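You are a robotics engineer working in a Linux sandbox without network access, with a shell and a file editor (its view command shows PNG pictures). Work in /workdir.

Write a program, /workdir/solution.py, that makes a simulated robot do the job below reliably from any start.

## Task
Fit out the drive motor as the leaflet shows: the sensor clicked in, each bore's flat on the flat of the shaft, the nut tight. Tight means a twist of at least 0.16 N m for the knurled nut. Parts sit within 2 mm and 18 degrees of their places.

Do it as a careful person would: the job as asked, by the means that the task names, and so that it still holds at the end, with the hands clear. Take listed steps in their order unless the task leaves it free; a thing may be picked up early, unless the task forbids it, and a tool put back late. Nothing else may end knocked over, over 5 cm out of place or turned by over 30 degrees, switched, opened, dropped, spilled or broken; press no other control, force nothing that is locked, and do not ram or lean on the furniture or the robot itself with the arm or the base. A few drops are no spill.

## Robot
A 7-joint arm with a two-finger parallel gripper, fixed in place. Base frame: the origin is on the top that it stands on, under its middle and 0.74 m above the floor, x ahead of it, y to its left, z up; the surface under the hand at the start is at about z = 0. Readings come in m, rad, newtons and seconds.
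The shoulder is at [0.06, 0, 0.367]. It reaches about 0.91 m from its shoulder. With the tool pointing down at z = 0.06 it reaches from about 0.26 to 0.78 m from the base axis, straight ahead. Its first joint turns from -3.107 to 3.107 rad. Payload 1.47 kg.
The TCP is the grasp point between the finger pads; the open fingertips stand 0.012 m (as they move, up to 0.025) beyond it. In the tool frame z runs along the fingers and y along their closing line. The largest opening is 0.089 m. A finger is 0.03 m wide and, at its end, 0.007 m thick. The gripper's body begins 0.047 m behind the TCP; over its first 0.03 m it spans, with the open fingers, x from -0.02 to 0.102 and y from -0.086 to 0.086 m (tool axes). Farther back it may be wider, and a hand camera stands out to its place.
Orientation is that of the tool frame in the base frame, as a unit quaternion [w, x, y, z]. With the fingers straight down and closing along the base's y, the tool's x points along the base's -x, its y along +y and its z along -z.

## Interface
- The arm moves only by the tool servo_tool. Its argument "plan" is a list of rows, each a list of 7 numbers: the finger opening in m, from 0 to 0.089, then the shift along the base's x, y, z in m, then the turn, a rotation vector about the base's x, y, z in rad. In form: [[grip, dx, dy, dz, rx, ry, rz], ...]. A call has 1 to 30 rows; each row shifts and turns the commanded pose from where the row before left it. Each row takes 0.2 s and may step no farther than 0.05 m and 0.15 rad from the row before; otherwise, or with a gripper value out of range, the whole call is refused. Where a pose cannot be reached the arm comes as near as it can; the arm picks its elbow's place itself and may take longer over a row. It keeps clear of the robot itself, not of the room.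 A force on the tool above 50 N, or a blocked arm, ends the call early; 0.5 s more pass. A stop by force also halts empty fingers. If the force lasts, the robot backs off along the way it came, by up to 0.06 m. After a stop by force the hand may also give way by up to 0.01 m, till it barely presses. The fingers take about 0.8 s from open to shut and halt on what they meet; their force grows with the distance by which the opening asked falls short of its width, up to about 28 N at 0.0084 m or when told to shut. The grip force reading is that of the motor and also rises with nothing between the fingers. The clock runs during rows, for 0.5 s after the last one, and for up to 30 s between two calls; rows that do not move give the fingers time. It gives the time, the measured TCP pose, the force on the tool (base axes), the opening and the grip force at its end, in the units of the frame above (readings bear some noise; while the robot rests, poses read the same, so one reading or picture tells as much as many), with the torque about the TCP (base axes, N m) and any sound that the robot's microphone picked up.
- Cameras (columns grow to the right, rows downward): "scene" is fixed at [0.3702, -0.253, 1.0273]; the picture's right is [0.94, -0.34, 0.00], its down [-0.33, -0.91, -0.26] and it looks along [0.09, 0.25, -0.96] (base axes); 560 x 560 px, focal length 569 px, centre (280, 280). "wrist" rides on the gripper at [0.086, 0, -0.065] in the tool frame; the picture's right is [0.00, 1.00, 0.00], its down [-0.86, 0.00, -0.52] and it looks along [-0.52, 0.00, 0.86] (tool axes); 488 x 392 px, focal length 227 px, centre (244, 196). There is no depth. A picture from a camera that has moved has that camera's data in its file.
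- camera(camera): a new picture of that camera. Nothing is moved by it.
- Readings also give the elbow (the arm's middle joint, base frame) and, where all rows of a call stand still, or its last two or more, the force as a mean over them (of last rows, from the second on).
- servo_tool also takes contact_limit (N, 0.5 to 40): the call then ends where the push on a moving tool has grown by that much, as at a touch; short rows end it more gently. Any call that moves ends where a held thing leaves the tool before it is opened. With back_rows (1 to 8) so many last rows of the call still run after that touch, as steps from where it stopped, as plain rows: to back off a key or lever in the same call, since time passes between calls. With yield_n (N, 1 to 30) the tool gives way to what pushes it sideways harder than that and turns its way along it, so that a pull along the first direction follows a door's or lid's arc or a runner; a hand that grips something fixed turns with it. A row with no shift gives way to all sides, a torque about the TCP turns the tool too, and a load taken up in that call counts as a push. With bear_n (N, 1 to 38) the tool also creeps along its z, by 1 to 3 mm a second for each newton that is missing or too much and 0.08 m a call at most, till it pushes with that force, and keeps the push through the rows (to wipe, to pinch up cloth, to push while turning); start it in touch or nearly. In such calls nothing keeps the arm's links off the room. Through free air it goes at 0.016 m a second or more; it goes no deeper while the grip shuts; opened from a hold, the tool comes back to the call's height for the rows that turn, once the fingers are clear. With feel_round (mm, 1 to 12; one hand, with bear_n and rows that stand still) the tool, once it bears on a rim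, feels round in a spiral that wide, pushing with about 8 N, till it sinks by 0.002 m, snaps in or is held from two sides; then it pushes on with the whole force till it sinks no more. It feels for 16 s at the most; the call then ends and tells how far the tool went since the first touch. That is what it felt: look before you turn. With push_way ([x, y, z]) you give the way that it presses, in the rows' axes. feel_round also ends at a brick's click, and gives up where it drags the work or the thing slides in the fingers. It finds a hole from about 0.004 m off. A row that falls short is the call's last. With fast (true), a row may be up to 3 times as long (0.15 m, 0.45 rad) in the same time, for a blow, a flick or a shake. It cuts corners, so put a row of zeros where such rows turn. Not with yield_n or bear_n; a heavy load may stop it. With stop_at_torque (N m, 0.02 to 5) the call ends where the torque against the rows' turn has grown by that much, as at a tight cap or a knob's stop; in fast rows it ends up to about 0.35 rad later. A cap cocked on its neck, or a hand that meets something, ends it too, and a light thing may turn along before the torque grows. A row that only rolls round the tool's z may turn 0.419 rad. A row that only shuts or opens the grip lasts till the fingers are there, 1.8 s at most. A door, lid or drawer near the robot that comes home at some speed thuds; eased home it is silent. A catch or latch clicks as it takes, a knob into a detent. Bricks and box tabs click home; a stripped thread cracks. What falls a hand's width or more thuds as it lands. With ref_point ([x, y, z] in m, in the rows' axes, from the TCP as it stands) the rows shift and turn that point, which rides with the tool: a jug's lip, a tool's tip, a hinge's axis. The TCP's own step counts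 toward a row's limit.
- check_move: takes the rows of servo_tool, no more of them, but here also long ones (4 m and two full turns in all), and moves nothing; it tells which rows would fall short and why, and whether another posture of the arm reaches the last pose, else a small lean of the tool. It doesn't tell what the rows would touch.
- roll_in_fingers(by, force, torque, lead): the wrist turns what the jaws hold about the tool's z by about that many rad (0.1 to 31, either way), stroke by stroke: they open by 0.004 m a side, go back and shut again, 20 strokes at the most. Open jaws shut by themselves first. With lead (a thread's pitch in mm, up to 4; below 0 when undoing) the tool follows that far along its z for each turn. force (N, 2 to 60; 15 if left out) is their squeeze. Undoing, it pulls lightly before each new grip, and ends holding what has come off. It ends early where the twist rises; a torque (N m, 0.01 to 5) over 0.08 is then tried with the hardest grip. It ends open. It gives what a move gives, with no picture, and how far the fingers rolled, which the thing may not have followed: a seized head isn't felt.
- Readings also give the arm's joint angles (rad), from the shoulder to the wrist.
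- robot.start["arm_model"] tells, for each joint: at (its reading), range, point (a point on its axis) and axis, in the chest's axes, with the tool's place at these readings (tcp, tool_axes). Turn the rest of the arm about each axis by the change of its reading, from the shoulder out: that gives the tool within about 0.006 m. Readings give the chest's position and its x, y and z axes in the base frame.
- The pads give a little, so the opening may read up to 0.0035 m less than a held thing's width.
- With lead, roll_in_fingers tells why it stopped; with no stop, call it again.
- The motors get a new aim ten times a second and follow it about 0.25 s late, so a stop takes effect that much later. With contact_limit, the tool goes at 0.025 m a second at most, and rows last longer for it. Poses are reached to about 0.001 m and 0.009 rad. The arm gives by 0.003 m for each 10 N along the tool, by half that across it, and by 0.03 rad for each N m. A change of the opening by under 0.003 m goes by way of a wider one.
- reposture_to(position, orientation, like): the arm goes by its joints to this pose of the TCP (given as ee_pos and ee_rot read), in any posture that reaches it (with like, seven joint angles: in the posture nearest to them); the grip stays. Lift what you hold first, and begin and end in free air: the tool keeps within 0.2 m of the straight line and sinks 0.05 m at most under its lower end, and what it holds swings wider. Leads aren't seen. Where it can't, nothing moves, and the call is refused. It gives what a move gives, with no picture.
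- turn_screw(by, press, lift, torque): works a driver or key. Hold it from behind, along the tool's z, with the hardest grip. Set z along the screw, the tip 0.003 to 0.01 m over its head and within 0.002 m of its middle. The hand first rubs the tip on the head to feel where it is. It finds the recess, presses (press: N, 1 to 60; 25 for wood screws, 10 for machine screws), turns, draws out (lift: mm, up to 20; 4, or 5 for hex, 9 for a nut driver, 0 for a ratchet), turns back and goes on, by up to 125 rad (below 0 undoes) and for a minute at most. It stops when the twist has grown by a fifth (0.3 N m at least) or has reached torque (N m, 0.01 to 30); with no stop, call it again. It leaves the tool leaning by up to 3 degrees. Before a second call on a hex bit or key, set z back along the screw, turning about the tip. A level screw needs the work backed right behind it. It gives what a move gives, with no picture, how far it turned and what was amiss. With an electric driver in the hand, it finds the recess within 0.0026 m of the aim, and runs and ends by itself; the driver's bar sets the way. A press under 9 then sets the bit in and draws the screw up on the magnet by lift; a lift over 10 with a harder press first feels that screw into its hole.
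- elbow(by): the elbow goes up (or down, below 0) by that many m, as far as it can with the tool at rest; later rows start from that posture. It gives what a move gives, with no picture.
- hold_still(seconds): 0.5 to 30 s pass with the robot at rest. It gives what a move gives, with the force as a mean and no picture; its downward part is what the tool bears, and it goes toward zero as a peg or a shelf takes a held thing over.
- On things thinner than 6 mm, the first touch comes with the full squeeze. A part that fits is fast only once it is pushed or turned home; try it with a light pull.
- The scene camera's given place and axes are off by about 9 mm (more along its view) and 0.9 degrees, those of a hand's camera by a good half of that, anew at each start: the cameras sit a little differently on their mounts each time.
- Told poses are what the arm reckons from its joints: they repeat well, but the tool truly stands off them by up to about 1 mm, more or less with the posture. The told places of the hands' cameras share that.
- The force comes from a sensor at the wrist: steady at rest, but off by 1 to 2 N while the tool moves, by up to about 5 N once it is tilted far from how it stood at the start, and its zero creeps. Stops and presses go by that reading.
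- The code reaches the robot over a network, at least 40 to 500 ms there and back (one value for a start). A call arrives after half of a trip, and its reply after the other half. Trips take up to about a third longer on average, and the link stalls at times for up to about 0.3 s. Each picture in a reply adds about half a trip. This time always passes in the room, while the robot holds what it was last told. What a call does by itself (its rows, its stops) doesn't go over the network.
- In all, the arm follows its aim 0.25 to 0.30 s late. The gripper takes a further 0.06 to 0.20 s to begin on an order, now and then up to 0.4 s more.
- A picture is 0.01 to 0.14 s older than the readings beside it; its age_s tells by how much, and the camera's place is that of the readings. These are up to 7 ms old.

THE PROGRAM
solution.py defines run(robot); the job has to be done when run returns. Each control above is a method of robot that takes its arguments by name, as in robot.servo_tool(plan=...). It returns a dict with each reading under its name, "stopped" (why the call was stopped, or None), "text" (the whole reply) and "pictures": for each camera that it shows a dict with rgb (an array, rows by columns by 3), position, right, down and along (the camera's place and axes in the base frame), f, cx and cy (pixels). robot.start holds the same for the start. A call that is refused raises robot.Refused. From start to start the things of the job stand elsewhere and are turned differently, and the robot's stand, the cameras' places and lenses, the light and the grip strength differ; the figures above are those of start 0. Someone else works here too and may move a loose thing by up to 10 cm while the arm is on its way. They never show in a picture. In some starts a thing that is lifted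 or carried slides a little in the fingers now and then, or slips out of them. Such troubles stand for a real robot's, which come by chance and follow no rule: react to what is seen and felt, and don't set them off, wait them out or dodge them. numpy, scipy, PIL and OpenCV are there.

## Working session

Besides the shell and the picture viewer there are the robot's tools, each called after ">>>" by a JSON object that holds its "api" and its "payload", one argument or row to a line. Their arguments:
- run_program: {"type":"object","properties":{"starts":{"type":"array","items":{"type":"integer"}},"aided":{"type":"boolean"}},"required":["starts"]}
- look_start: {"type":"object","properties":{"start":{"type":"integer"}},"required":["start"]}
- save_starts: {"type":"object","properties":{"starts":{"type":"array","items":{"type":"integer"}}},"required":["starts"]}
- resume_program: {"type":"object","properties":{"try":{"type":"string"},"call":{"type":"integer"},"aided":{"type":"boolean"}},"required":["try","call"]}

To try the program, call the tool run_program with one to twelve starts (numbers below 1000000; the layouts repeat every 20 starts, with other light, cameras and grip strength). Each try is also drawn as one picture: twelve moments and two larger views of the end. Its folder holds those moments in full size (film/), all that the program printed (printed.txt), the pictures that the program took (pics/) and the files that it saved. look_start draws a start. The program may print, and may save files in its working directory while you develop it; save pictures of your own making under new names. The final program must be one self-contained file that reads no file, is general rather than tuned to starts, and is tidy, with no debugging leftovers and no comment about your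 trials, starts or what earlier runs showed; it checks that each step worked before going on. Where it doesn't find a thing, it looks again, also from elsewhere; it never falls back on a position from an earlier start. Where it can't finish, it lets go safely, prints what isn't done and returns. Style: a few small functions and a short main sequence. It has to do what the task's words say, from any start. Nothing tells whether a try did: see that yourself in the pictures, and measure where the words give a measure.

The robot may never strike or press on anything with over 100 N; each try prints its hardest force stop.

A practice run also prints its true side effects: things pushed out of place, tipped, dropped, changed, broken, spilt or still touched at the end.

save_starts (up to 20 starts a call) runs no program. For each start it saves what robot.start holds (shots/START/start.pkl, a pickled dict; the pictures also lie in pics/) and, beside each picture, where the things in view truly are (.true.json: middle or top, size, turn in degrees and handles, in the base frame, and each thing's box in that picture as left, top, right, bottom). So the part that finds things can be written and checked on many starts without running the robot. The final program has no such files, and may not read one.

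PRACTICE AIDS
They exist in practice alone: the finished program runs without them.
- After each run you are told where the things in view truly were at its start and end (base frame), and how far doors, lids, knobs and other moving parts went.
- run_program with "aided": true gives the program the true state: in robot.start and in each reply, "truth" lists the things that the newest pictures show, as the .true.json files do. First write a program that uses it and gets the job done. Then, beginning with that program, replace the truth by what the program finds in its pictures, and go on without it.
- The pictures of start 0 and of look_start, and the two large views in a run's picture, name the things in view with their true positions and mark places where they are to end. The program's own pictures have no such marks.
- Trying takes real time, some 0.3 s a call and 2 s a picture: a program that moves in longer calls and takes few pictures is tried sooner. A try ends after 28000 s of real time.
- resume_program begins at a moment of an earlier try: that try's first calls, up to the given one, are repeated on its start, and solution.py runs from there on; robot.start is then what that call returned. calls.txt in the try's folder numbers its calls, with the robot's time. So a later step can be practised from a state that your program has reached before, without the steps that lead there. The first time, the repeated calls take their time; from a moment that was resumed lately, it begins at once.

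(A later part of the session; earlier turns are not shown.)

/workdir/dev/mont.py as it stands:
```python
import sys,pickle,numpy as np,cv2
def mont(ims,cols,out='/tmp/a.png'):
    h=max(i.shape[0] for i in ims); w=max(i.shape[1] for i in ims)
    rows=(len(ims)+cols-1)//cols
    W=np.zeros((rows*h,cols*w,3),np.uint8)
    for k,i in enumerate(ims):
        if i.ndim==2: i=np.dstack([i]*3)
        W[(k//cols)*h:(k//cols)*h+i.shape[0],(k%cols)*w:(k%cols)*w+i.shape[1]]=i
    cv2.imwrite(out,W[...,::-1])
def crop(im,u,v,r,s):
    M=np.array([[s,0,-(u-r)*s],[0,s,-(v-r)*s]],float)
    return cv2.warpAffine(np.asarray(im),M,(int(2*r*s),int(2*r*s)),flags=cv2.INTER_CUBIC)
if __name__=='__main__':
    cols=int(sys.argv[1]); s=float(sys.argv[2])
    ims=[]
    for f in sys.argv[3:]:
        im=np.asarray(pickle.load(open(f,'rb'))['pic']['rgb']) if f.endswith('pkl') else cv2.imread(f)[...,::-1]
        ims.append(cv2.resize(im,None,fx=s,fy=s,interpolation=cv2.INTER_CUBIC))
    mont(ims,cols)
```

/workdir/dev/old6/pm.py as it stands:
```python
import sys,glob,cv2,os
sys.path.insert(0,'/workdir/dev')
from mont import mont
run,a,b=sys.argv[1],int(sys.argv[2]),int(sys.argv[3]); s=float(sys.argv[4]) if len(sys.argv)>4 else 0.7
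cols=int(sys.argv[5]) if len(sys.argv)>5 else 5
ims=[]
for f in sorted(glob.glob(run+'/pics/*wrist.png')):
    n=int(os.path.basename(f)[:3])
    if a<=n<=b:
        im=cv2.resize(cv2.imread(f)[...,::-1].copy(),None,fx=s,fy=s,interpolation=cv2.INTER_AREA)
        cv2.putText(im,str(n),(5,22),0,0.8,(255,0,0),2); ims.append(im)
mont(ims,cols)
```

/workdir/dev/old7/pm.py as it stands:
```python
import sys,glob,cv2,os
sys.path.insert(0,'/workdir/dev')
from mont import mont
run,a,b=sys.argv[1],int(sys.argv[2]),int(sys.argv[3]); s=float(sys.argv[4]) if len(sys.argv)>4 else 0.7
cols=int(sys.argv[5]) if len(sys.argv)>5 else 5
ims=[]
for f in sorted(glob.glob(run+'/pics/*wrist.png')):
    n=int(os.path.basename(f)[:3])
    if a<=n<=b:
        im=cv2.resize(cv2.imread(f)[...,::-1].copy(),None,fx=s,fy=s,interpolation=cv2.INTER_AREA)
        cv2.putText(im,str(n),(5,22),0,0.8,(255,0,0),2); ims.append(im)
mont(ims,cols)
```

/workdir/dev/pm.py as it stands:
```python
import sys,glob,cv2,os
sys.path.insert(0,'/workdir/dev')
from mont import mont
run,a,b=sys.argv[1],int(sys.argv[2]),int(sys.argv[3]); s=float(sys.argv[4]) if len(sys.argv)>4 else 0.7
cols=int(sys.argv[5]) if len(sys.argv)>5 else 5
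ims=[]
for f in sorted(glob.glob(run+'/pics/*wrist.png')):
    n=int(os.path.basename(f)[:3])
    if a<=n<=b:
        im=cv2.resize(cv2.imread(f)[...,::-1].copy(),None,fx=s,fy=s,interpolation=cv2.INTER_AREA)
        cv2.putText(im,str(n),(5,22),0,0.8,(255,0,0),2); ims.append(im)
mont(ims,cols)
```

```bash
cd /workdir; sed -n 561,1069p solution.py
```

```text
        self.swing(self.over(place, SWING_Z), bearing(place) - roll)

    def open_for(self, width):
        self.opening = min(width + SPARE, OPEN)

    def take(self, width):
        self.opening, self.width = 0.0, width
        return self.send([], rest=3) and self.holds()

    def holds(self):
        return self.opening == 0 and abs(self.reply["grip_width"] - self.width) < 0.003

    def let_go(self):
        """Ease any sideways strain, then open."""
        self.send([], rest=3, yield_n=3)
        self.open_for(self.width)
        self.send([], rest=3)

    def look(self, camera="wrist"):
        picture = self.robot.camera(camera=camera)["pictures"][camera]
        return View(picture, self.mount if camera == "wrist" else np.zeros(6))

    def look_round(self, place, heights, back=0.0):
        """Pictures from all sides over a place, one for each height; back draws the camera in over it."""
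        self.opening, views = OPEN, []
        rolls = np.copysign(np.pi, self.joints[6]) * (1 - (2 * np.arange(len(heights)) + 1) / len(heights))
        for yaw, z in zip(bearing(place) - rolls, heights):
            self.go(self.over(place[:3] - back * heading(yaw), z), yaw, rest=2)
            views.append(self.look())
        return views


def find_motor(hand):
    """Find the motor and, by looking at it from all sides, the hand camera's true mount."""
    for way in (None, 0.0, -0.8, 0.8, -0.4, 0.4):
        hand.rise(0.40)
        if way is not None:
            hand.swing(SHOULDER + 0.38 * heading(np.array(way)) + UP * 0.05, way + 2.6 * np.sign(way + 0.1))
        guess, score = max(map(spot_motor, (hand.look("scene"), hand.look())), key=lambda spot: spot[1])
        if score < 0.25 or not 0.2 < apart(guess, SHOULDER) < 0.65:
            continue
        hand.swing(hand.over(guess, SWING_Z), bearing(guess))
        guess, score = spot_motor(hand.look(), guess, 0.16)
        if score < 0.25:
            continue
        motor, mount, quality = fit_motor(hand.look_round(guess, (0.28, 0.225, 0.28, 0.225)), guess)
        if quality > 0.5:
            hand.mount = mount
            return motor
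    return None


# ---- The table top and room for the hand

STAND = np.array([0.0, 0.043, 0.0, 0.0])
STAND_HALF, STAND_FOOT, STAND_UNDER, STAND_Z = (0.137, 0.174), (0.1, 0.19), 0.075, 0.102
NO_TARGET = SHOULDER * [1, 1, 0]
REACH = 0.215, 0.70
SLOPE = 1.4
HOVER, DRAG = 0.05, 0.09
LEANS = 0.0, 0.1, -0.1, 0.2, -0.2, 0.3, -0.3, -0.4, 0.5, 0.7, 0.9, 1.05


def disc_gap(points, place, radius, top):
    return np.maximum(apart(points, place) - radius, points[..., 2] - top)


def box_gap(points, pose, half, top):
    local = (points - pose[:3]) @ rot(UP * pose[3])
    return np.maximum((abs(local[..., :2]) - half).max(-1), points[..., 2] - top)


def best_places(places, scores, least, count=2):
    """The places of the highest peaks."""
    peaks = (scores == maximum_filter(scores, 21)) & (scores > least)
    return list(places[peaks][np.argsort(-scores[peaks])[:count]])


class Room:
    """The motor and what stands round it: small things as discs, bulky ones such as the leaflet as slopes."""

    def __init__(self, motor):
        self.motor, self.things, self.changes, self.blocked, self.nut_inverted = motor, [], [], [], False
        self.floor, self.depth, self.once_bare = grid(motor, 0.7, 0.005), None, False
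        socket, terminals = placed(np.array([[SOCKET_X, 0, 0], [0, 0.043, 0]]), motor)
        self.stack = [(motor, FACE_R + 0.002, FACE_Z), (motor, 0.006, STUD_Z),
                      (socket, 0.013, 0.108), (terminals, 0.028, 0.05)]
        self.decks = [(FACE_R, FACE_Z)]

    def add(self, part):
        """Note a part that now sits on the shaft."""
        self.stack.append((self.motor, part.rim, part.seat + part.height))
        self.decks.append((part.rim, part.seat + part.deck))

    def grounded(self, places):
        """The places, each at the height of what it would rest on."""
        z = (PLATE_Z + 0.001) * (box_gap(places, self.motor, PLATE_HALF, np.inf) < 0)
        for radius, deck in self.decks:
            z = np.where(apart(places, self.motor) < radius, deck, z)
        return places * [1, 1, 0] + UP * z[..., None]

    def survey(self, hand):
        """Look outward all round from above the motor, and note where bare table has since been covered."""
        hand.wait_over(self.motor)
        views = hand.look_round(self.motor, [SWING_Z] * 6, back=0.1)
        self.things = [thing for view in views for thing in spot_things(view)]
        known = [box_gap(self.floor, self.motor, PLATE_HALF, 1) < 0.01,
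                 box_gap(self.floor, STAND, STAND_HALF, 1) < 0.03]
        bare = np.any([view.bare(self.floor) for view in views] + known, 0)
        depth = distance_to(bare, 0.005)
        self.depth = np.where(depth > 0.05, depth, 0.05 - distance_to(depth > 0.05, 0.005))
        self.once_bare |= bare
        near = (apart(self.floor, SHOULDER) < 0.8) & (apart(self.floor, self.motor) < 0.55)
        covered = self.once_bare & ~bare & near
        self.changes = best_places(self.floor, cv2.GaussianBlur(covered.astype(np.float32), (0, 0), 2), 0.3)

    def forget(self, place):
        self.things = [thing for thing in self.things if apart(thing.place, place) > 0.015]

    def sightings(self, part):
        """The places of all things seen, those most like a part first."""
        places = []
        for thing in sorted(self.things, key=lambda thing: -thing.likeness[part]):
            if all(apart(thing.place, place) > 0.012 for place in places):
                places.append(thing.place)
        return places

    def likeness(self, part, place):
        return max(thing.likeness[part] for thing in self.things if apart(thing.place, place) <= 0.012)

    def unclaimed(self, part, places):
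        """The places that are left when each later part is given the thing that suits it."""
        parts, seen = PARTS[PARTS.index(part):], self.sightings(part)
        likeness = np.array([[self.likeness(other, place) for place in seen] for other in parts])
        pairs = zip(*linear_sum_assignment(-np.log(likeness + 0.005)))
        taken = [seen[j] for i, j in pairs if i > 0 and likeness[i, j] > 0.02]
        return [self.grounded(place) for place in places if all(apart(place, other) > 0.012 for other in taken)]

    def guesses(self, part):
        """Where things like this part were seen, likeliest first."""
        places = self.unclaimed(part, [place for place in self.sightings(part) if self.likeness(part, place) > 0.005])
        heights = (WASHER_STAND, 0.0) if part is WASHER else (0.0,)
        return [np.maximum(place, [-np.inf, -np.inf, z]) for place in places[:3] for z in heights]

    def comb(self, hand, part, centre):
        """Look closely round a place for a part that the survey missed; the likeliest places first."""
        hand.wait_over(centre)
        views = hand.look_round(centre, [TRAVEL_Z] * 4)
        places = self.grounded(grid(centre, 0.13, 0.001))
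        signs = np.sort([signs_of(view, part, places) for view in views], 0)[-2:].mean(0)
        for place in [self.motor, self.stack[2][0]] + [thing.place for thing in self.things]:
            signs[apart(places, place) < 0.016] = 0
        return best_places(places, signs, 0.6)

    def gap(self, points, target, under=True):
        """How far each point is from all that rises round the target; under allows the stand's overhang."""
        cells = np.clip(np.round((points - self.floor[0, 0]) / 0.005).astype(int), 0, len(self.floor) - 1)
        depth = self.depth[cells[..., 0], cells[..., 1]]
        loose = [(thing.place, thing.radius, 0.024) for thing in self.things if apart(thing.place, target) > 0.018]
        overhead = STAND_UNDER - points[..., 2] if under else -1.0
        gaps = [np.maximum(-depth, (points[..., 2] - SLOPE * depth) / np.hypot(1, SLOPE)),
                np.maximum(box_gap(points, STAND, STAND_HALF, STAND_Z), overhead),
                box_gap(points, STAND, STAND_FOOT, STAND_Z)]
        gaps += [box_gap(points, self.motor, PLATE_HALF, PLATE_Z + 0.004)] * int(target[2] < PLATE_Z)
        gaps += [disc_gap(points, *disc) for disc in self.stack + loose if disc[2] > target[2] + 0.004]
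        return np.min(gaps, 0)

    def free_places(self, near):
        """Open spots near the motor and in easy reach, the best first."""
        room = sum(np.minimum(self.gap(self.floor + UP * z, NO_TARGET), most) for z, most in ((0, 0.07), (0.09, 0.12)))
        easy = (abs(apart(self.floor, SHOULDER) - 0.46) < 0.15) & (apart(self.floor, self.motor) < 0.3)
        return best_places(self.floor, easy * (room - 0.1 * apart(self.floor, near)), 0.02, 6)


def hand_points(opening):
    """Points on the hand's outside in the tool frame: fingers, links, body, the box on it, camera and wrist."""
    half = opening / 2
    boxes = [((-0.015, 0.015), (half, half + 0.009), (0.0, TIP)),
             ((-0.015, 0.015), (half, half + 0.016), (-0.02, 0.007)),
             ((-0.018, 0.018), (half, half + 0.054), (-0.07, -0.047, -0.025)),
             ((-0.038, 0.038), (0, 0.056), (-0.12, -0.07)),
             ((-0.058, -0.03), (0, 0.028), (-0.11, -0.07)),
             ((0.02, 0.106), (0, 0.018), (-0.1, -0.047)),
             ((-0.045, 0.045), (0, 0.056), (-0.3, -0.23, -0.17))]
    points = np.vstack([np.stack(np.meshgrid(np.linspace(*x, 6), np.linspace(*y, 4), z), -1).reshape(-1, 3)
                        for x, y, z in boxes])
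    return np.vstack([points, points * [1, -1, 1]])


def hand_depth(opening, lean):
    """How far the hand reaches down under the TCP."""
    return -(hand_points(opening) @ tool_axes(0.0, lean)[2]).min()


# direct: the part can go onto the motor in this grip; turn_to: the lean at which to put it down to turn it over;
# across: the fingers close along the part's length; drag: the way to draw it over if it stands on its edge.
Grasp = namedtuple("Grasp", "position yaw lean width direct turn_to across drag")


def clearest(room, target, options):
    """Of pairs of a grasp and its cost, the grasp in reach that does best for cost and room, or None."""
    best, least = None, np.inf
    for grasp, cost in sorted(options, key=lambda option: option[1]):
        axes = tool_axes(grasp.yaw, grasp.lean)
        wrist = grasp.position - 0.27 * axes[:, 2]
        stud = (room.motor[:3] + UP * STUD_Z - grasp.position) @ axes
        reached = REACH[0] < apart(wrist, SHOULDER) < REACH[1] and abs(wrap(bearing(wrist) - grasp.yaw)) < MAX_ROLL
        if cost > least or not reached or (abs(stud[0]) < 0.026 and abs(stud[1]) < 0.09 and stud[2] < -PALM):
            continue
        points = grasp.position + hand_points(grasp.width + SPARE) @ axes.T
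        gap = min(room.gap(points, target).min(), room.gap(points - HOVER * axes[:, 2], target, under=False).min())
        if grasp.drag.any():
            gap = min(gap, room.gap(points + grasp.drag, target).min())
        forearm = wrist + np.linspace(0, 0.5, 8)[:, None] * (SHOULDER - wrist)
        cost += (wrist[2] < 0.22) * max(0.1 - apart(forearm, room.motor).min(), 0)
        cost += max(0.015 - gap, 0) + (gap < 0.002) + sum(
            apart(grasp.position, old.position) < 0.02 and abs(wrap(grasp.yaw - old.yaw)) < 0.5 for old in room.blocked)
        if gap > -0.004 and cost < least:
            best, least = grasp, cost
    return best


def finger_place(part, pose, axes, slant, width):
    """Where the TCP goes so that fingers at a slant to the part reach well down it but keep off the ground."""
    length = np.interp(width, (0.03, 0.06, OPEN), (TIP, 0.021, OPEN_TIP))
    slope = abs(np.sin(slant)) + 1e-9
    foot = max(pose[2] + part.tip, pose[2] * (abs(pose[2] - WASHER_STAND) > 0.001) + 0.001)
    from_corner = min(0.015, 0.4 * (pose[2] + part.height - foot) / slope)
    return (np.r_[pose[:2], foot + from_corner * slope]
            + np.sign(slant) * (0.015 - from_corner) * axes[:, 0] - length * axes[:, 2])


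def plan_grasp(room, part, pose, near_yaw, loyalty):
    """The clearest way to take a part, or None; loyalty is the cost of turning away from near_yaw."""
    options = []
    for lean in {*LEANS, *part.turn[:1]}:
        for turn in np.arange(4) * np.pi / 2 if part.half else near_yaw - pose[3] + np.arange(48) * np.pi / 24:
            yaw, across = pose[3] + turn, bool(part.half) and abs(np.sin(turn)) > 0.5
            if part.turn == TOPPLE and not across:
                continue
            width = 2 * (part.half[not across] if part.half else part.hub)
            roll_there = abs(wrap(bearing(room.motor) - room.motor[3] - turn)) * part.keyed
            direct = not (part.turn or part.tilt or across) and abs(lean) <= part.lean and roll_there < MAX_ROLL
            turn_to = part.turn[1] if part.turn[:1] == (lean,) and not across else None
            axes, slant = tool_axes(yaw, lean), lean + part.tilt * np.cos(turn)
            drag = DRAG * axes[:, 1] * (part.turn == TOPPLE)
            cost = (0.04 * (not direct and not turn_to) + 0.04 * abs(slant) + 0.1 * abs(part.tilt * np.sin(turn))
                    + loyalty * min(abs(wrap(yaw - near_yaw)), 0.5) + 0.02 * (drag @ heading(pose[3]) > 0)
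                    + 0.002 * max(abs(wrap(bearing(pose) - yaw)), roll_there, 1.5))
            position = finger_place(part, pose, axes, slant, width)
            options.append((Grasp(position, yaw, lean, width, direct, turn_to, across, drag), cost))
    return clearest(room, pose, options)


def plan_set_down(room, grasp, near):
    """The clearest way to put down what is held on open table, turned so that the next grip comes easy; or None."""
    lean, options = grasp.turn_to or grasp.lean, []
    for rank, place in enumerate(room.free_places(near)):
        for roll in np.linspace(-2.6, 2.6, 27):
            yaw = bearing(place) - roll
            position = np.r_[place[:2] - TIP * tool_axes(yaw, lean)[:2, 2], hand_depth(grasp.width, lean)]
            cost = 0.005 * abs(abs(roll) - (0.0 if grasp.across else 1.7)) + 0.003 * rank
            drag = -DRAG * heading(yaw) * (lean == FLIP[1])
            options.append((grasp._replace(position=position, yaw=yaw, lean=lean, drag=drag), cost))
    return clearest(room, NO_TARGET, options)


# ---- The job

CARRY_Z = 0.215
CHECK_Z = 0.235
THREAD_Z = 0.183
TRIES = 12


def seat_of(part, motor):
    return np.r_[placed(np.array([SOCKET_X * (part is SENSOR), 0, part.seat]), motor), motor[3]]


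def locate(hand, room, part, place, least):
    """Come to hover over a part that is thought to be at a place; gives its pose and the grasp, or None."""
    yaw = hand.yaw + bearing(place) - bearing(hand.position)
    shape, pose, quality, views = part._replace(half=()), np.r_[place[:3], yaw], 0.0, []
    for loyalty in (0.004, 0.01, 0.02, 0.1, 0.1, 0.1):
        grasp = plan_grasp(room, shape, pose, yaw, loyalty)
        if grasp is None:
            return None
        hover, yaw = grasp.position - HOVER * tool_axes(grasp.yaw, grasp.lean)[:, 2], grasp.yaw
        if part is FLYWHEEL and not views:
            hover += UP * part.rim  # it may be standing on its rim
        if views and np.linalg.norm(hover - hand.position) < 0.015 and abs(wrap(yaw - hand.yaw)) < 0.3:
            return pose, grasp._replace(direct=grasp.direct and quality > (0.3 if part is WASHER else 0.45))
        hand.open_for(grasp.width)
        if not hand.travel(hover, yaw, grasp.lean):
            room.blocked.append(grasp)
            hand.wait_over(room.motor)
            continue
        views.append(hand.look())
        shape, pose, quality = recognise(views, part, pose)
        shape = shape._replace(turn=QUARTER_TURN) if room.nut_inverted else shape
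        if quality < least:
            return None
        if part in (SPACER, PULLEY, NUT) and not shape.turn and quality < 0.65 and len(views) < 3:
            yaw += np.copysign(np.pi / 2, wrap(bearing(pose) - yaw))  # it may be lying end on: look from the side
    return None


def pick(hand, room, part, place, least):
    """Grip a part where it lies; gives its pose and the grasp, or None."""
    for _ in range(3):
        found = locate(hand, room, part, place, least)
        if found is None:
            return None
        place, grasp = found
        down = HOVER * tool_axes(grasp.yaw, grasp.lean)[:, 2]
        if hand.go(grasp.position - 0.8 * down, grasp.yaw, grasp.lean):
            hand.go(grasp.position, grasp.yaw, grasp.lean, step=0.005, contact_limit=5)
        short = np.linalg.norm(grasp.position - hand.position)
        if short < 0.006 and hand.take(grasp.width):
            room.forget(place)
            return place, grasp._replace(direct=grasp.direct and short < 0.003)
        hand.open_for(grasp.width)
        hand.send([], rest=3)
        hand.shift(-down)
        if short < 0.006:
            return None
        room.blocked.append(grasp)
    return None


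def search(hand, room, part, last):
    """Places to try for a part, each with the least quality of fit that confirms it, looking ever further."""
    if last is not None:
        yield last, 0.22
    for _ in range(2):
        room.survey(hand)
        yield from ((place, 0.22) for place in room.guesses(part))
        strays = room.unclaimed(part, room.changes)
        yield from ((place, 0.38) for place in strays)
        for centre in [*strays, room.motor] + [last] * (last is not None):
            yield from ((place, 0.45) for place in room.comb(hand, part, centre))


def set_aside(hand, room, grasp):
    """Put the held part down on open table, where it can be taken in a better grip; gives that place."""
    if grasp.drag.any():
        return room.grounded(put_down(hand, grasp.drag))
    if abs(grasp.lean) > 0.35:
        hand.shift(-HOVER * hand.axes[:, 2])
    for _ in range(4):
        goal = plan_set_down(room, grasp, hand.position)
        if goal is None or hand.travel(goal.position + UP * 0.045, goal.yaw, goal.lean) or not hand.holds():
            break
        room.blocked.append(goal)
        hand.wait_over(room.motor)
    return room.grounded(put_down(hand, (goal or grasp).drag))


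def put_down(hand, drag=np.zeros(3)):
    """Lower what is held till it rests, let go (drawing it over, with a drag) and draw back; gives where it lies."""
    place = hand.position + 0.018 * hand.axes[:, 2] + 0.7 * drag
    if hand.holds():
        hand.shift(UP * (hand_depth(hand.width, hand.lean) - hand.position[2] - 0.005), step=0.004, contact_limit=4)
        if drag.any():
            hand.open_for(hand.width)
            hand.shift(drag, step=0.016, shut=2)
        else:
            hand.let_go()
        hand.shift(0.02 * UP - 0.04 * hand.axes[:, 2])
    return place


class Held:
    """A part in the fingers. Its pose is followed in the pictures of the hand camera, which rides along."""

    def __init__(self, hand, part, pose, lean):
        self.hand, self.part, self.lean, self.turn = hand, part, lean, pose[3] - hand.yaw
        self.fit(hand.look(), pose, level(0.003))

    def fit(self, view, guess, *searches):
        """Of several searches, a later one counts only if it fits clearly better."""
        self.view, best = view, -1.0
        for pose, quality in (fit_part(view, self.part, guess, search) for search in searches):
            if quality > best + 0.08:
                self.pose, best = pose, quality
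        self.offset = (self.hand.position - self.pose[:3]) @ rot(UP * self.hand.yaw)

    def hand_pose(self, goal):
        """The pose of the hand that puts the part's foot at a goal."""
        yaw = goal[3] - self.turn
        return goal[:3] + rot(UP * yaw) @ self.offset, yaw, self.lean

    def carry(self, goal):
        """Bring the part to a goal and see whether it has slid down or aside; False if it did not get there."""
        done = self.hand.travel(*self.hand_pose(goal), CARRY_Z + self.offset[2])
        if not done or not self.hand.holds():
            return False
        view = self.hand.look()
        foot = view.eye + view.axes @ self.view.axes.T @ (self.pose[:3] - self.view.eye)
        self.fit(view, np.r_[foot, self.hand.yaw + self.turn], plumb(-0.012, 0.002), level(0.009))
        return True


def lower(hand, held):
    """Lower the held part toward its seat, feeling for the way where it catches; True once it is down."""
    part, down = held.part, held.part.entry + held.offset[2]
    lowest = 0.0 if part is SENSOR else STUD_Z - PALM
    aim = max(down - (0.005 if part is NUT else 0.002), lowest)
    hand.shift(UP * min(aim - hand.position[2], 0), step=0.004, contact_limit=9)
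    for turn in (0.0, 0.0, 0.12, -0.24, None):
        if hand.snapped if part is SENSOR else hand.position[2] < max(down, lowest) + 0.0025:
            return True
        if turn is None or not hand.holds():
            return False
        hand.shift(UP * 0.001, turn * (part.keyed or part is SENSOR))
        hand.send([], rest=3, bear_n=10 if part is SENSOR else 5, feel_round=4, push_way=[0, 0, -1])


def tighten(hand):
    """Run the nut down; True once the twist has reached the torque asked for."""
    for _ in range(5):
        hand.note(hand.robot.roll_in_fingers(by=20, lead=1.25, torque=0.25))
        if "torque asked for" in str(hand.reply["stopped"]):
            return True
    return False


def fit_on(hand, room, held):
    """Put the held part on the motor; True if it was felt to go home."""
    part, goal = held.part, seat_of(held.part, room.motor)
    goal[2] = SOCKET_Z + 0.014 if part is SENSOR else CARRY_Z
    if part is SENSOR:
        goal[3] += np.pi * round(held.turn / np.pi)
    elif not part.keyed:
        goal[3] = bearing(goal) + held.turn
    if apart(held.pose, goal) > 0.004 and not held.carry(goal):
        return False
    hand.go(*held.hand_pose(np.r_[goal[:2], held.pose[2], goal[3]]))
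    if not lower(hand, held):
        return False
    room.nut_inverted = part is NUT and hand.position[2] - held.offset[2] < THREAD_Z
    if room.nut_inverted:
        return False
    done = part is not NUT or tighten(hand)
    hand.let_go()
    hand.rise(CHECK_Z)
    return done


def see_on_motor(hand, room, part, felt):
    """Look for a part on its seat or caught above it; gives its pose or None."""
    seat, shape = seat_of(part, room.motor), part._replace(shaft=STUD_Z + 0.001 - part.seat - part.height)
    for turn in (None, 0.0, 0.8, -0.8)[not felt:]:
        if turn is not None:
            hand.opening = OPEN
            hand.travel(np.r_[seat[:2], CHECK_Z], bearing(seat) + turn)
        view = hand.look()
        for search in (plumb(-0.002, 0.002, 0.0003), plumb(0.002, STUD_Z + 0.002 - part.seat, 0.001)):
            pose, quality = fit_part(view, shape, seat, search)
            if quality > 0.47 and pose[2] > part.seat - 0.004 and has_colour(view, part, pose):
                return pose
    return None


def mount_part(hand, room, part):
    """Fetch a part and fit it, starting over from wherever it ends up; True once it is seated."""
    place = next(iter(room.guesses(part)), None)
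    for _ in range(TRIES):
        hand.wait_over(room.motor if place is None else place)
        found = next(filter(None, (pick(hand, room, part, *spot) for spot in search(hand, room, part, place))), None)
        if found is None:
            return False
        place, grasp = found
        room.nut_inverted &= not grasp.turn_to
        felt = grasp.direct and fit_on(hand, room, Held(hand, part, place, grasp.lean))
        if hand.holds():
            place = set_aside(hand, room, grasp)
            continue
        if part is SENSOR and hand.snapped:
            return True
        seen = see_on_motor(hand, room, part, felt)
        if seen is not None and seen[2] < part.seat + 0.006 and (felt or part not in (SENSOR, NUT)):
            room.add(part)
            return True
        place = place if seen is None else seen
    return False


def fit_out(hand, left):
    """Fit the parts in their order, striking each off the list once it is seated."""
    motor = find_motor(hand)
    if motor is None:
        print("The motor was not found.")
        return
    room = Room(motor)
    room.survey(hand)
    while left and mount_part(hand, room, left[0]):
        left.pop(0)


def run(robot):
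    hand, left = Hand(robot), list(PARTS)
    try:
        fit_out(hand, left)
    except robot.Refused as refusal:
        print("A move was refused:", refusal)
    put_down(hand)
    hand.rise(0.33)
    print("Not fitted: " + ", ".join(part.name for part in left) if left else "All parts are on and the nut is tight.")
```

```bash
cd /workdir; python3 dev/pm.py runs/064_start333 33 400 0.45 9; cp /tmp/a.png /tmp/a333.png; python3 dev/pm.py runs/064_start339 33 420 0.45 9; cp /tmp/a.png /tmp/a339.png
```

```text
(no output)
```

View /tmp/a333.png

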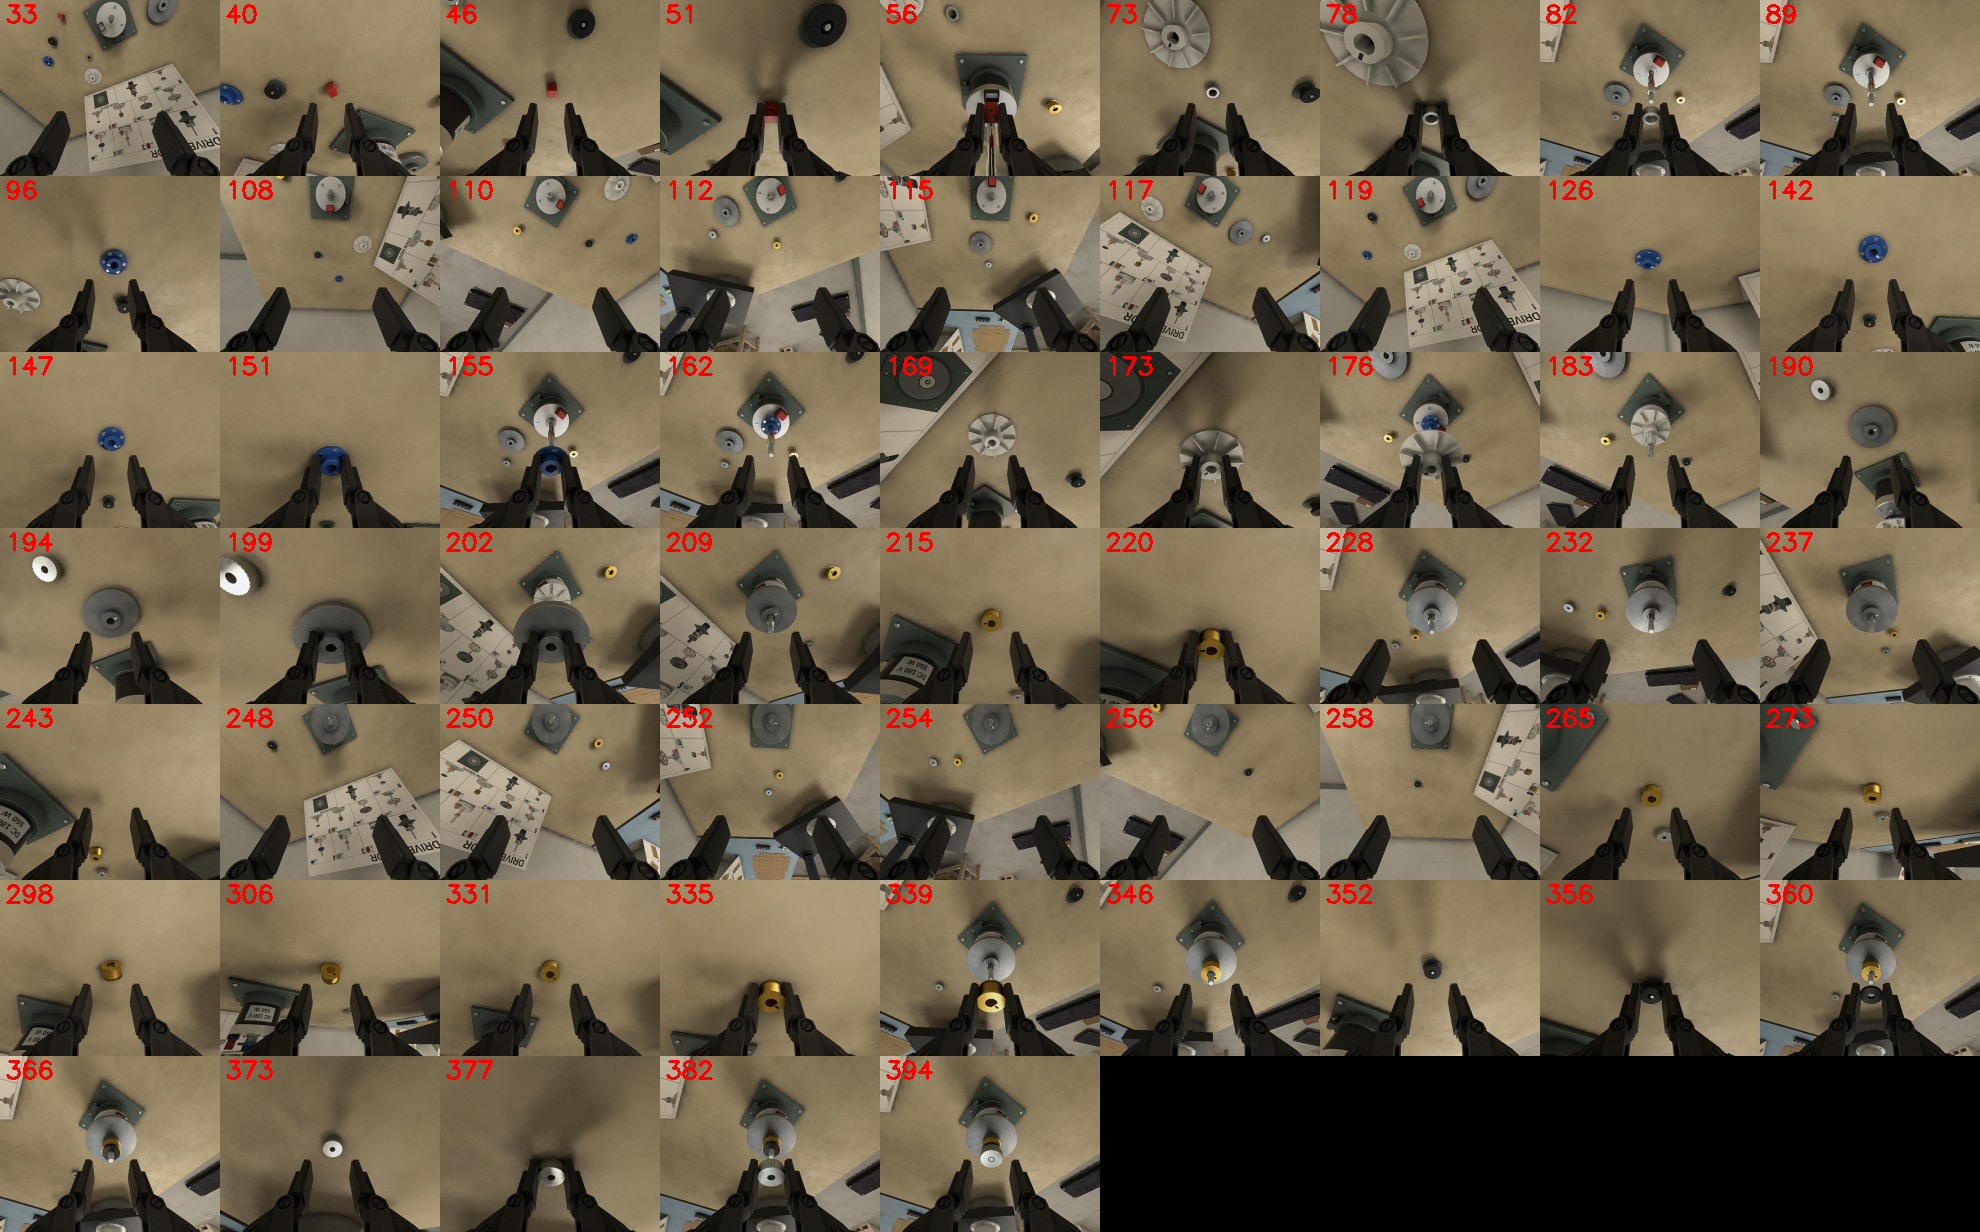

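View /tmp/a339.png

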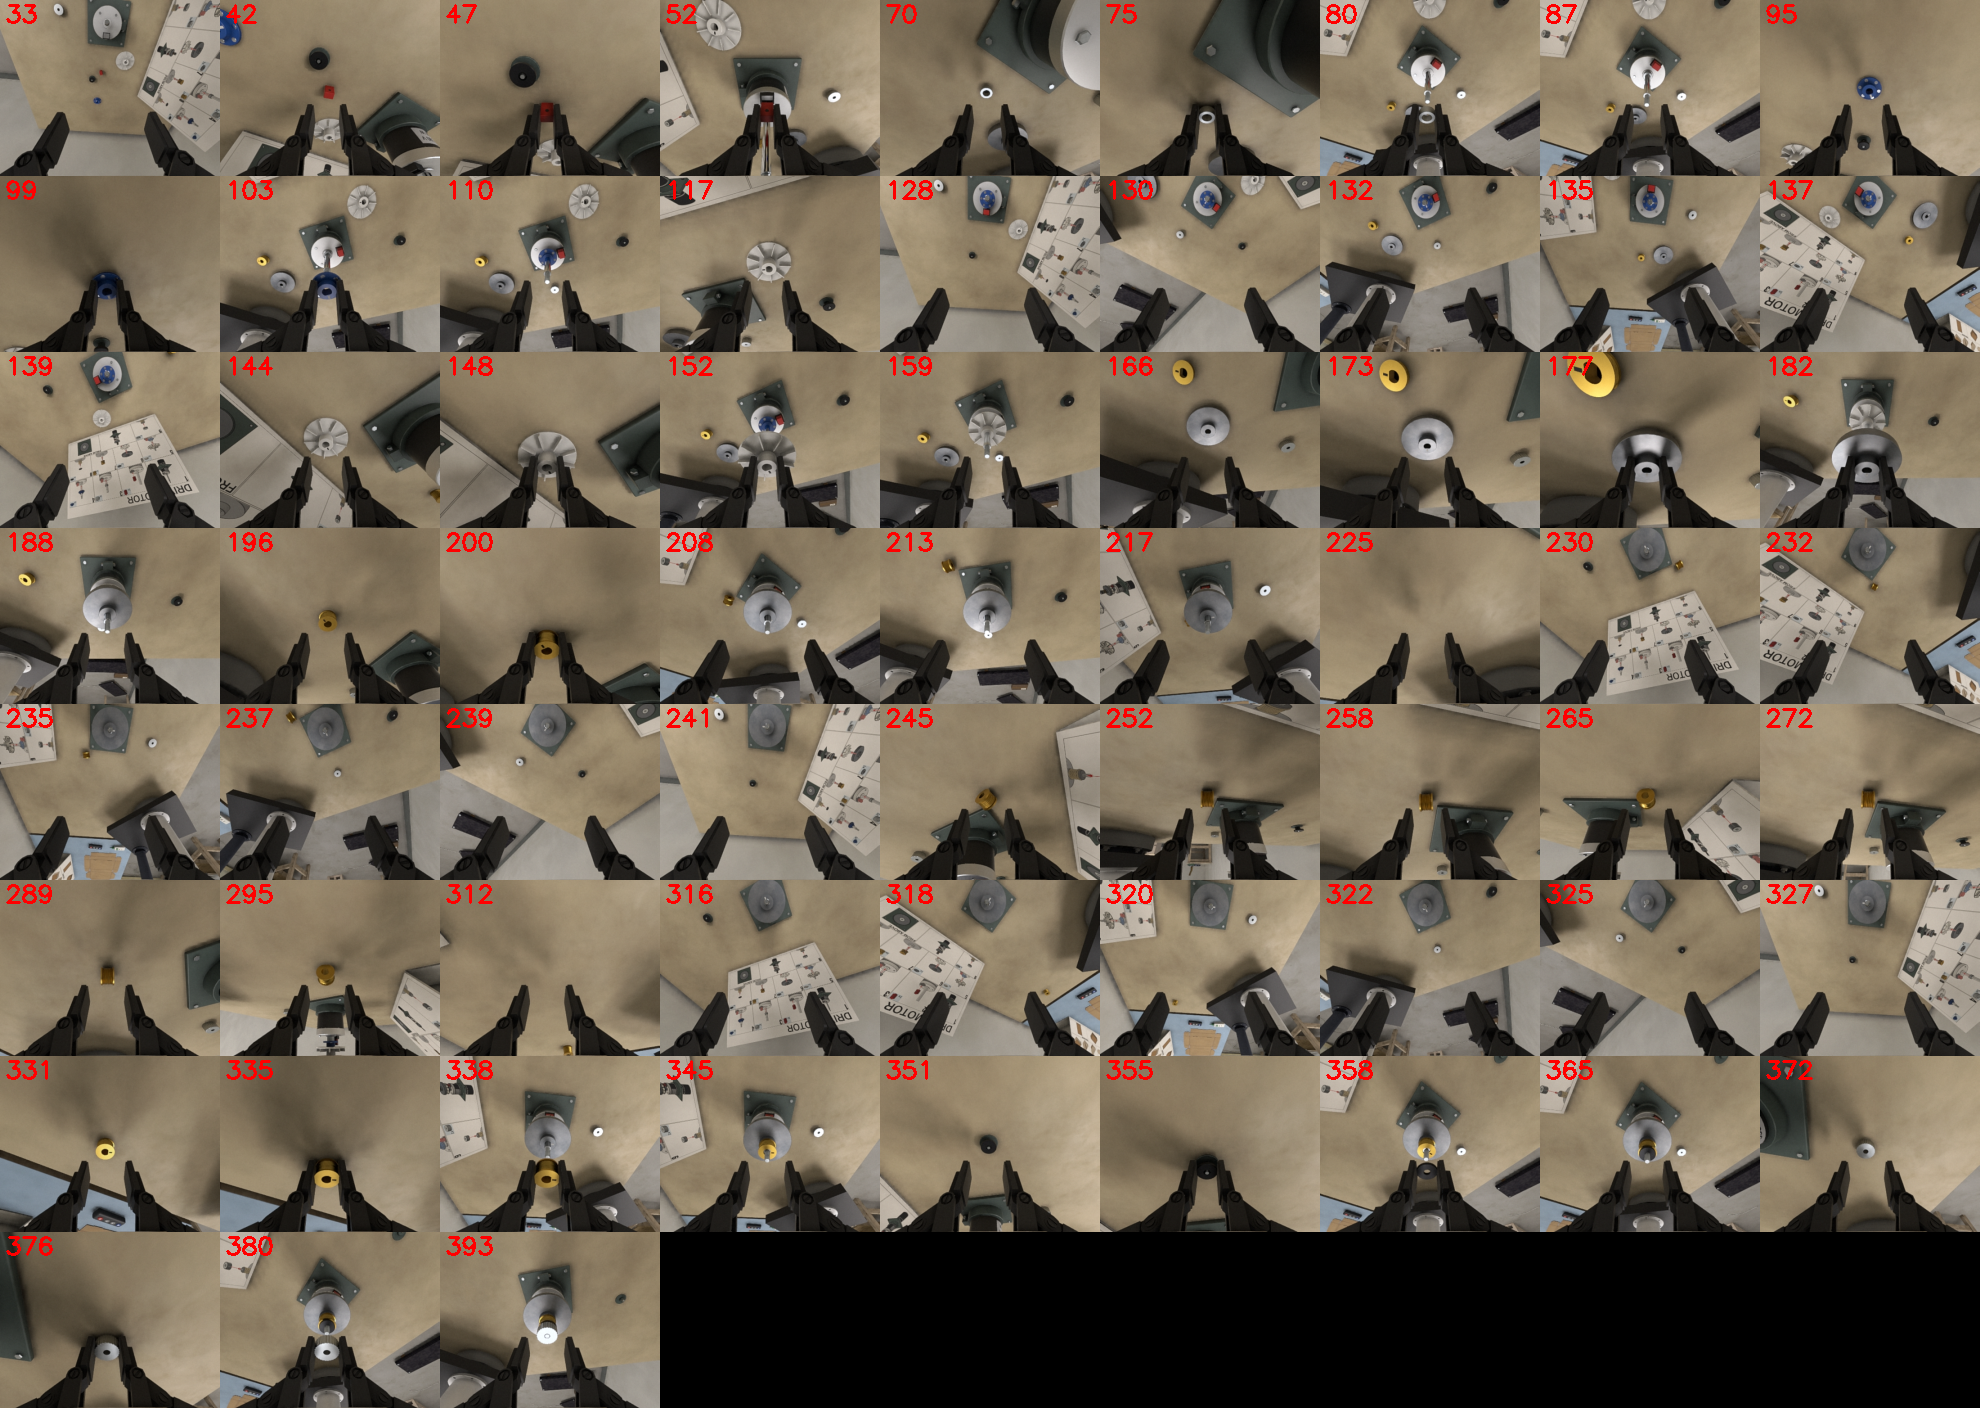

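```bash
cd /workdir; for s in 064_start332 064_start335 064_start337 064_start338 063_start327 063_start328; do python3 dev/pm.py runs/$s 35 420 0.36 11; cp /tmp/a.png /tmp/$s.png; done; python3 -c "
import cv2,numpy as np
for name,grp in (('b1',['064_start332','064_start335','064_start338']),('b2',['064_start337','063_start327','063_start328'])):
    ims=[cv2.imread('/tmp/%s.png'%s) for s in grp]
    out=[]
    for s,im in zip(grp,ims):
        bar=np.full((24,im.shape[1],3),255,np.uint8); cv2.putText(bar,s,(5,18),0,0.7,(0,0,0),2); out+=[bar,im]
    cv2.imwrite('/tmp/%s.png'%name,np.vstack(out))
"
```

```text
(no output)
```

View /tmp/b1.png

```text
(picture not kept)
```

View /tmp/b2.png

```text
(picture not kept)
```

```bash
cd /workdir; cat dev/events.py | head -40; cat dev/build.sh; ls dev | tr '\n' ' '; echo; ls runs | sed 's/_start.*//' | uniq -c | tr '\n' ';'; echo; cat runs/064_start333/pics/220_wrist.json
```

```text
import sys,re,os,numpy as np
def vec(s): return np.array(s.replace(',',' ').split(),float)
for run in sys.argv[1:]:
    f=run+'/log.txt' if os.path.exists(run+'/log.txt') else run+'/printed.txt'
    out=[];cur=None;g=None;last=None
    for l in open(f):
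        m=re.match(r'(\w+ \w+) (\d+)$',l.strip())
        if m and not l.startswith(' '): cur=[m.group(1).split()[1]+m.group(2)];out.append(cur);g=None;continue
        if cur is None: continue
        m=re.search(r'\) \[([^\]]*)\] yaw (\S+) q (\S+) true in hand \[([^\]]*)\] (\S+) tilt (\d+)',l)
        if m:
            h=np.r_[vec(m.group(4)),float(m.group(5))];q=float(m.group(3))
            if 'askew' in l and (not cur[-1].startswith('askew')): cur.append('askew'+m.group(6))
            if 'LEANS' in l: cur.append(l.split()[-1]+'/'+m.group(6))
            if last=='gripped': g=h
            elif q==-1 and g is not None:
                d=h-g; d[3]=(d[3]+180)%360-180
                if np.linalg.norm(d[:3])>2.2 or abs(d[3])>3.5 or int(m.group(6))>2: cur.append(f'SLID{d.round(1)}t{m.group(6)}')
            elif 0<q<0.35 and not cur[-1].startswith('q'): cur.append(f'q{q}')
            if 0<q and 0 and abs((float(m.group(2))+90)%180-90)>6 and cur[0][:3] in('dis','fan','fly','pul','sen'): cur.append('yaw'+m.group(2))
            if q==0 and np.linalg.norm(vec(m.group(1)))>3: cur.append('OFF['+m.group(1)+']')
            last=None
        m=re.match(r'   ([a-z ]+)[ \d.]*: t=\S+ p=\[([^\]]*)\]',l)
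        if m:
            last=k=m.group(1).strip();p=vec(m.group(2))
            if 'left the tool' in l: cur.append('LEFT'+str(p.round(2))+re.search(r'row \d+',l).group(0))
            elif k in('no grip','travel failed'): cur.append(k.upper()+f'@{p[2]:.3f}')
            elif k=='felt': cur.append('f' if 'sank' in l else 'F')
            elif k=='set down': cur.append('aside')
            elif k not in('gripped','carried','down','rolled','released','comb'): cur.append(k)
        if l.startswith('   comb'): cur.append('comb')
        if l.startswith('   plan None'): cur.append('NOPLAN')
        if l.startswith('   note'): cur.append(l[8:].strip())
    print(run.split('/')[-1],' | '.join(' '.join(c) for c in out))
cd /workdir; cat dev/p1_vision.py dev/p3_parts.py dev/p2_hand.py dev/p4_room.py dev/p5_job.py dev/dbg.py | sed "s/@DROP@/${1:-0}/" > solution.py; python3 -c "import ast;ast.parse(open('solution.py').read())"; wc -l solution.py
base.py build.sh cl.sh dbg.py elb.py ends.py events.py final.sh final_v1.py final_v2.py final_v3.py geo.py known.pkl lib.py mont.py old old2 old3 old4 old5 old6 old7 p1_vision.py p2_hand.py p3_parts.py p4_room.py p5_job.py pm.py refit.py resume.sh show.sh sub.py tri.py 
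      1 002;      1 003;      1 004;      1 005;      1 006;      1 007;      1 008;      1 009;      4 011;     11 012;      5 013;      2 014;      3 015;      8 016;      4 017;      4 018;      2 019;      1 020;      2 021;      3 022;     10 023;     12 024;      4 025;      4 030;      1 031;      1 032;      3 033;      1 034;      1 035;      4 036;      5 037;     12 038;      8 039;      1 040;      6 041;     10 042;     10 043;      1 044;      1 045;      6 046;      1 047;      4 048;      1 049;      1 050;     10 051;     10 052;      1 053;      1 054;      1 055;      1 056;      8 057;      1 058;      1 059;      1 060;      1 061;     10 062;     10 063;     10 064;
{"position": [0.3353, -0.2537, 0.094], "right": [-0.9901, 0.1402, -0.0039], "down": [0.1184, 0.8501, 0.5131], "along": [0.0753, 0.5075, -0.8583], "f": 226.9, "cx": 244.0, "cy": 196.0, "age_s": 0.049}
```

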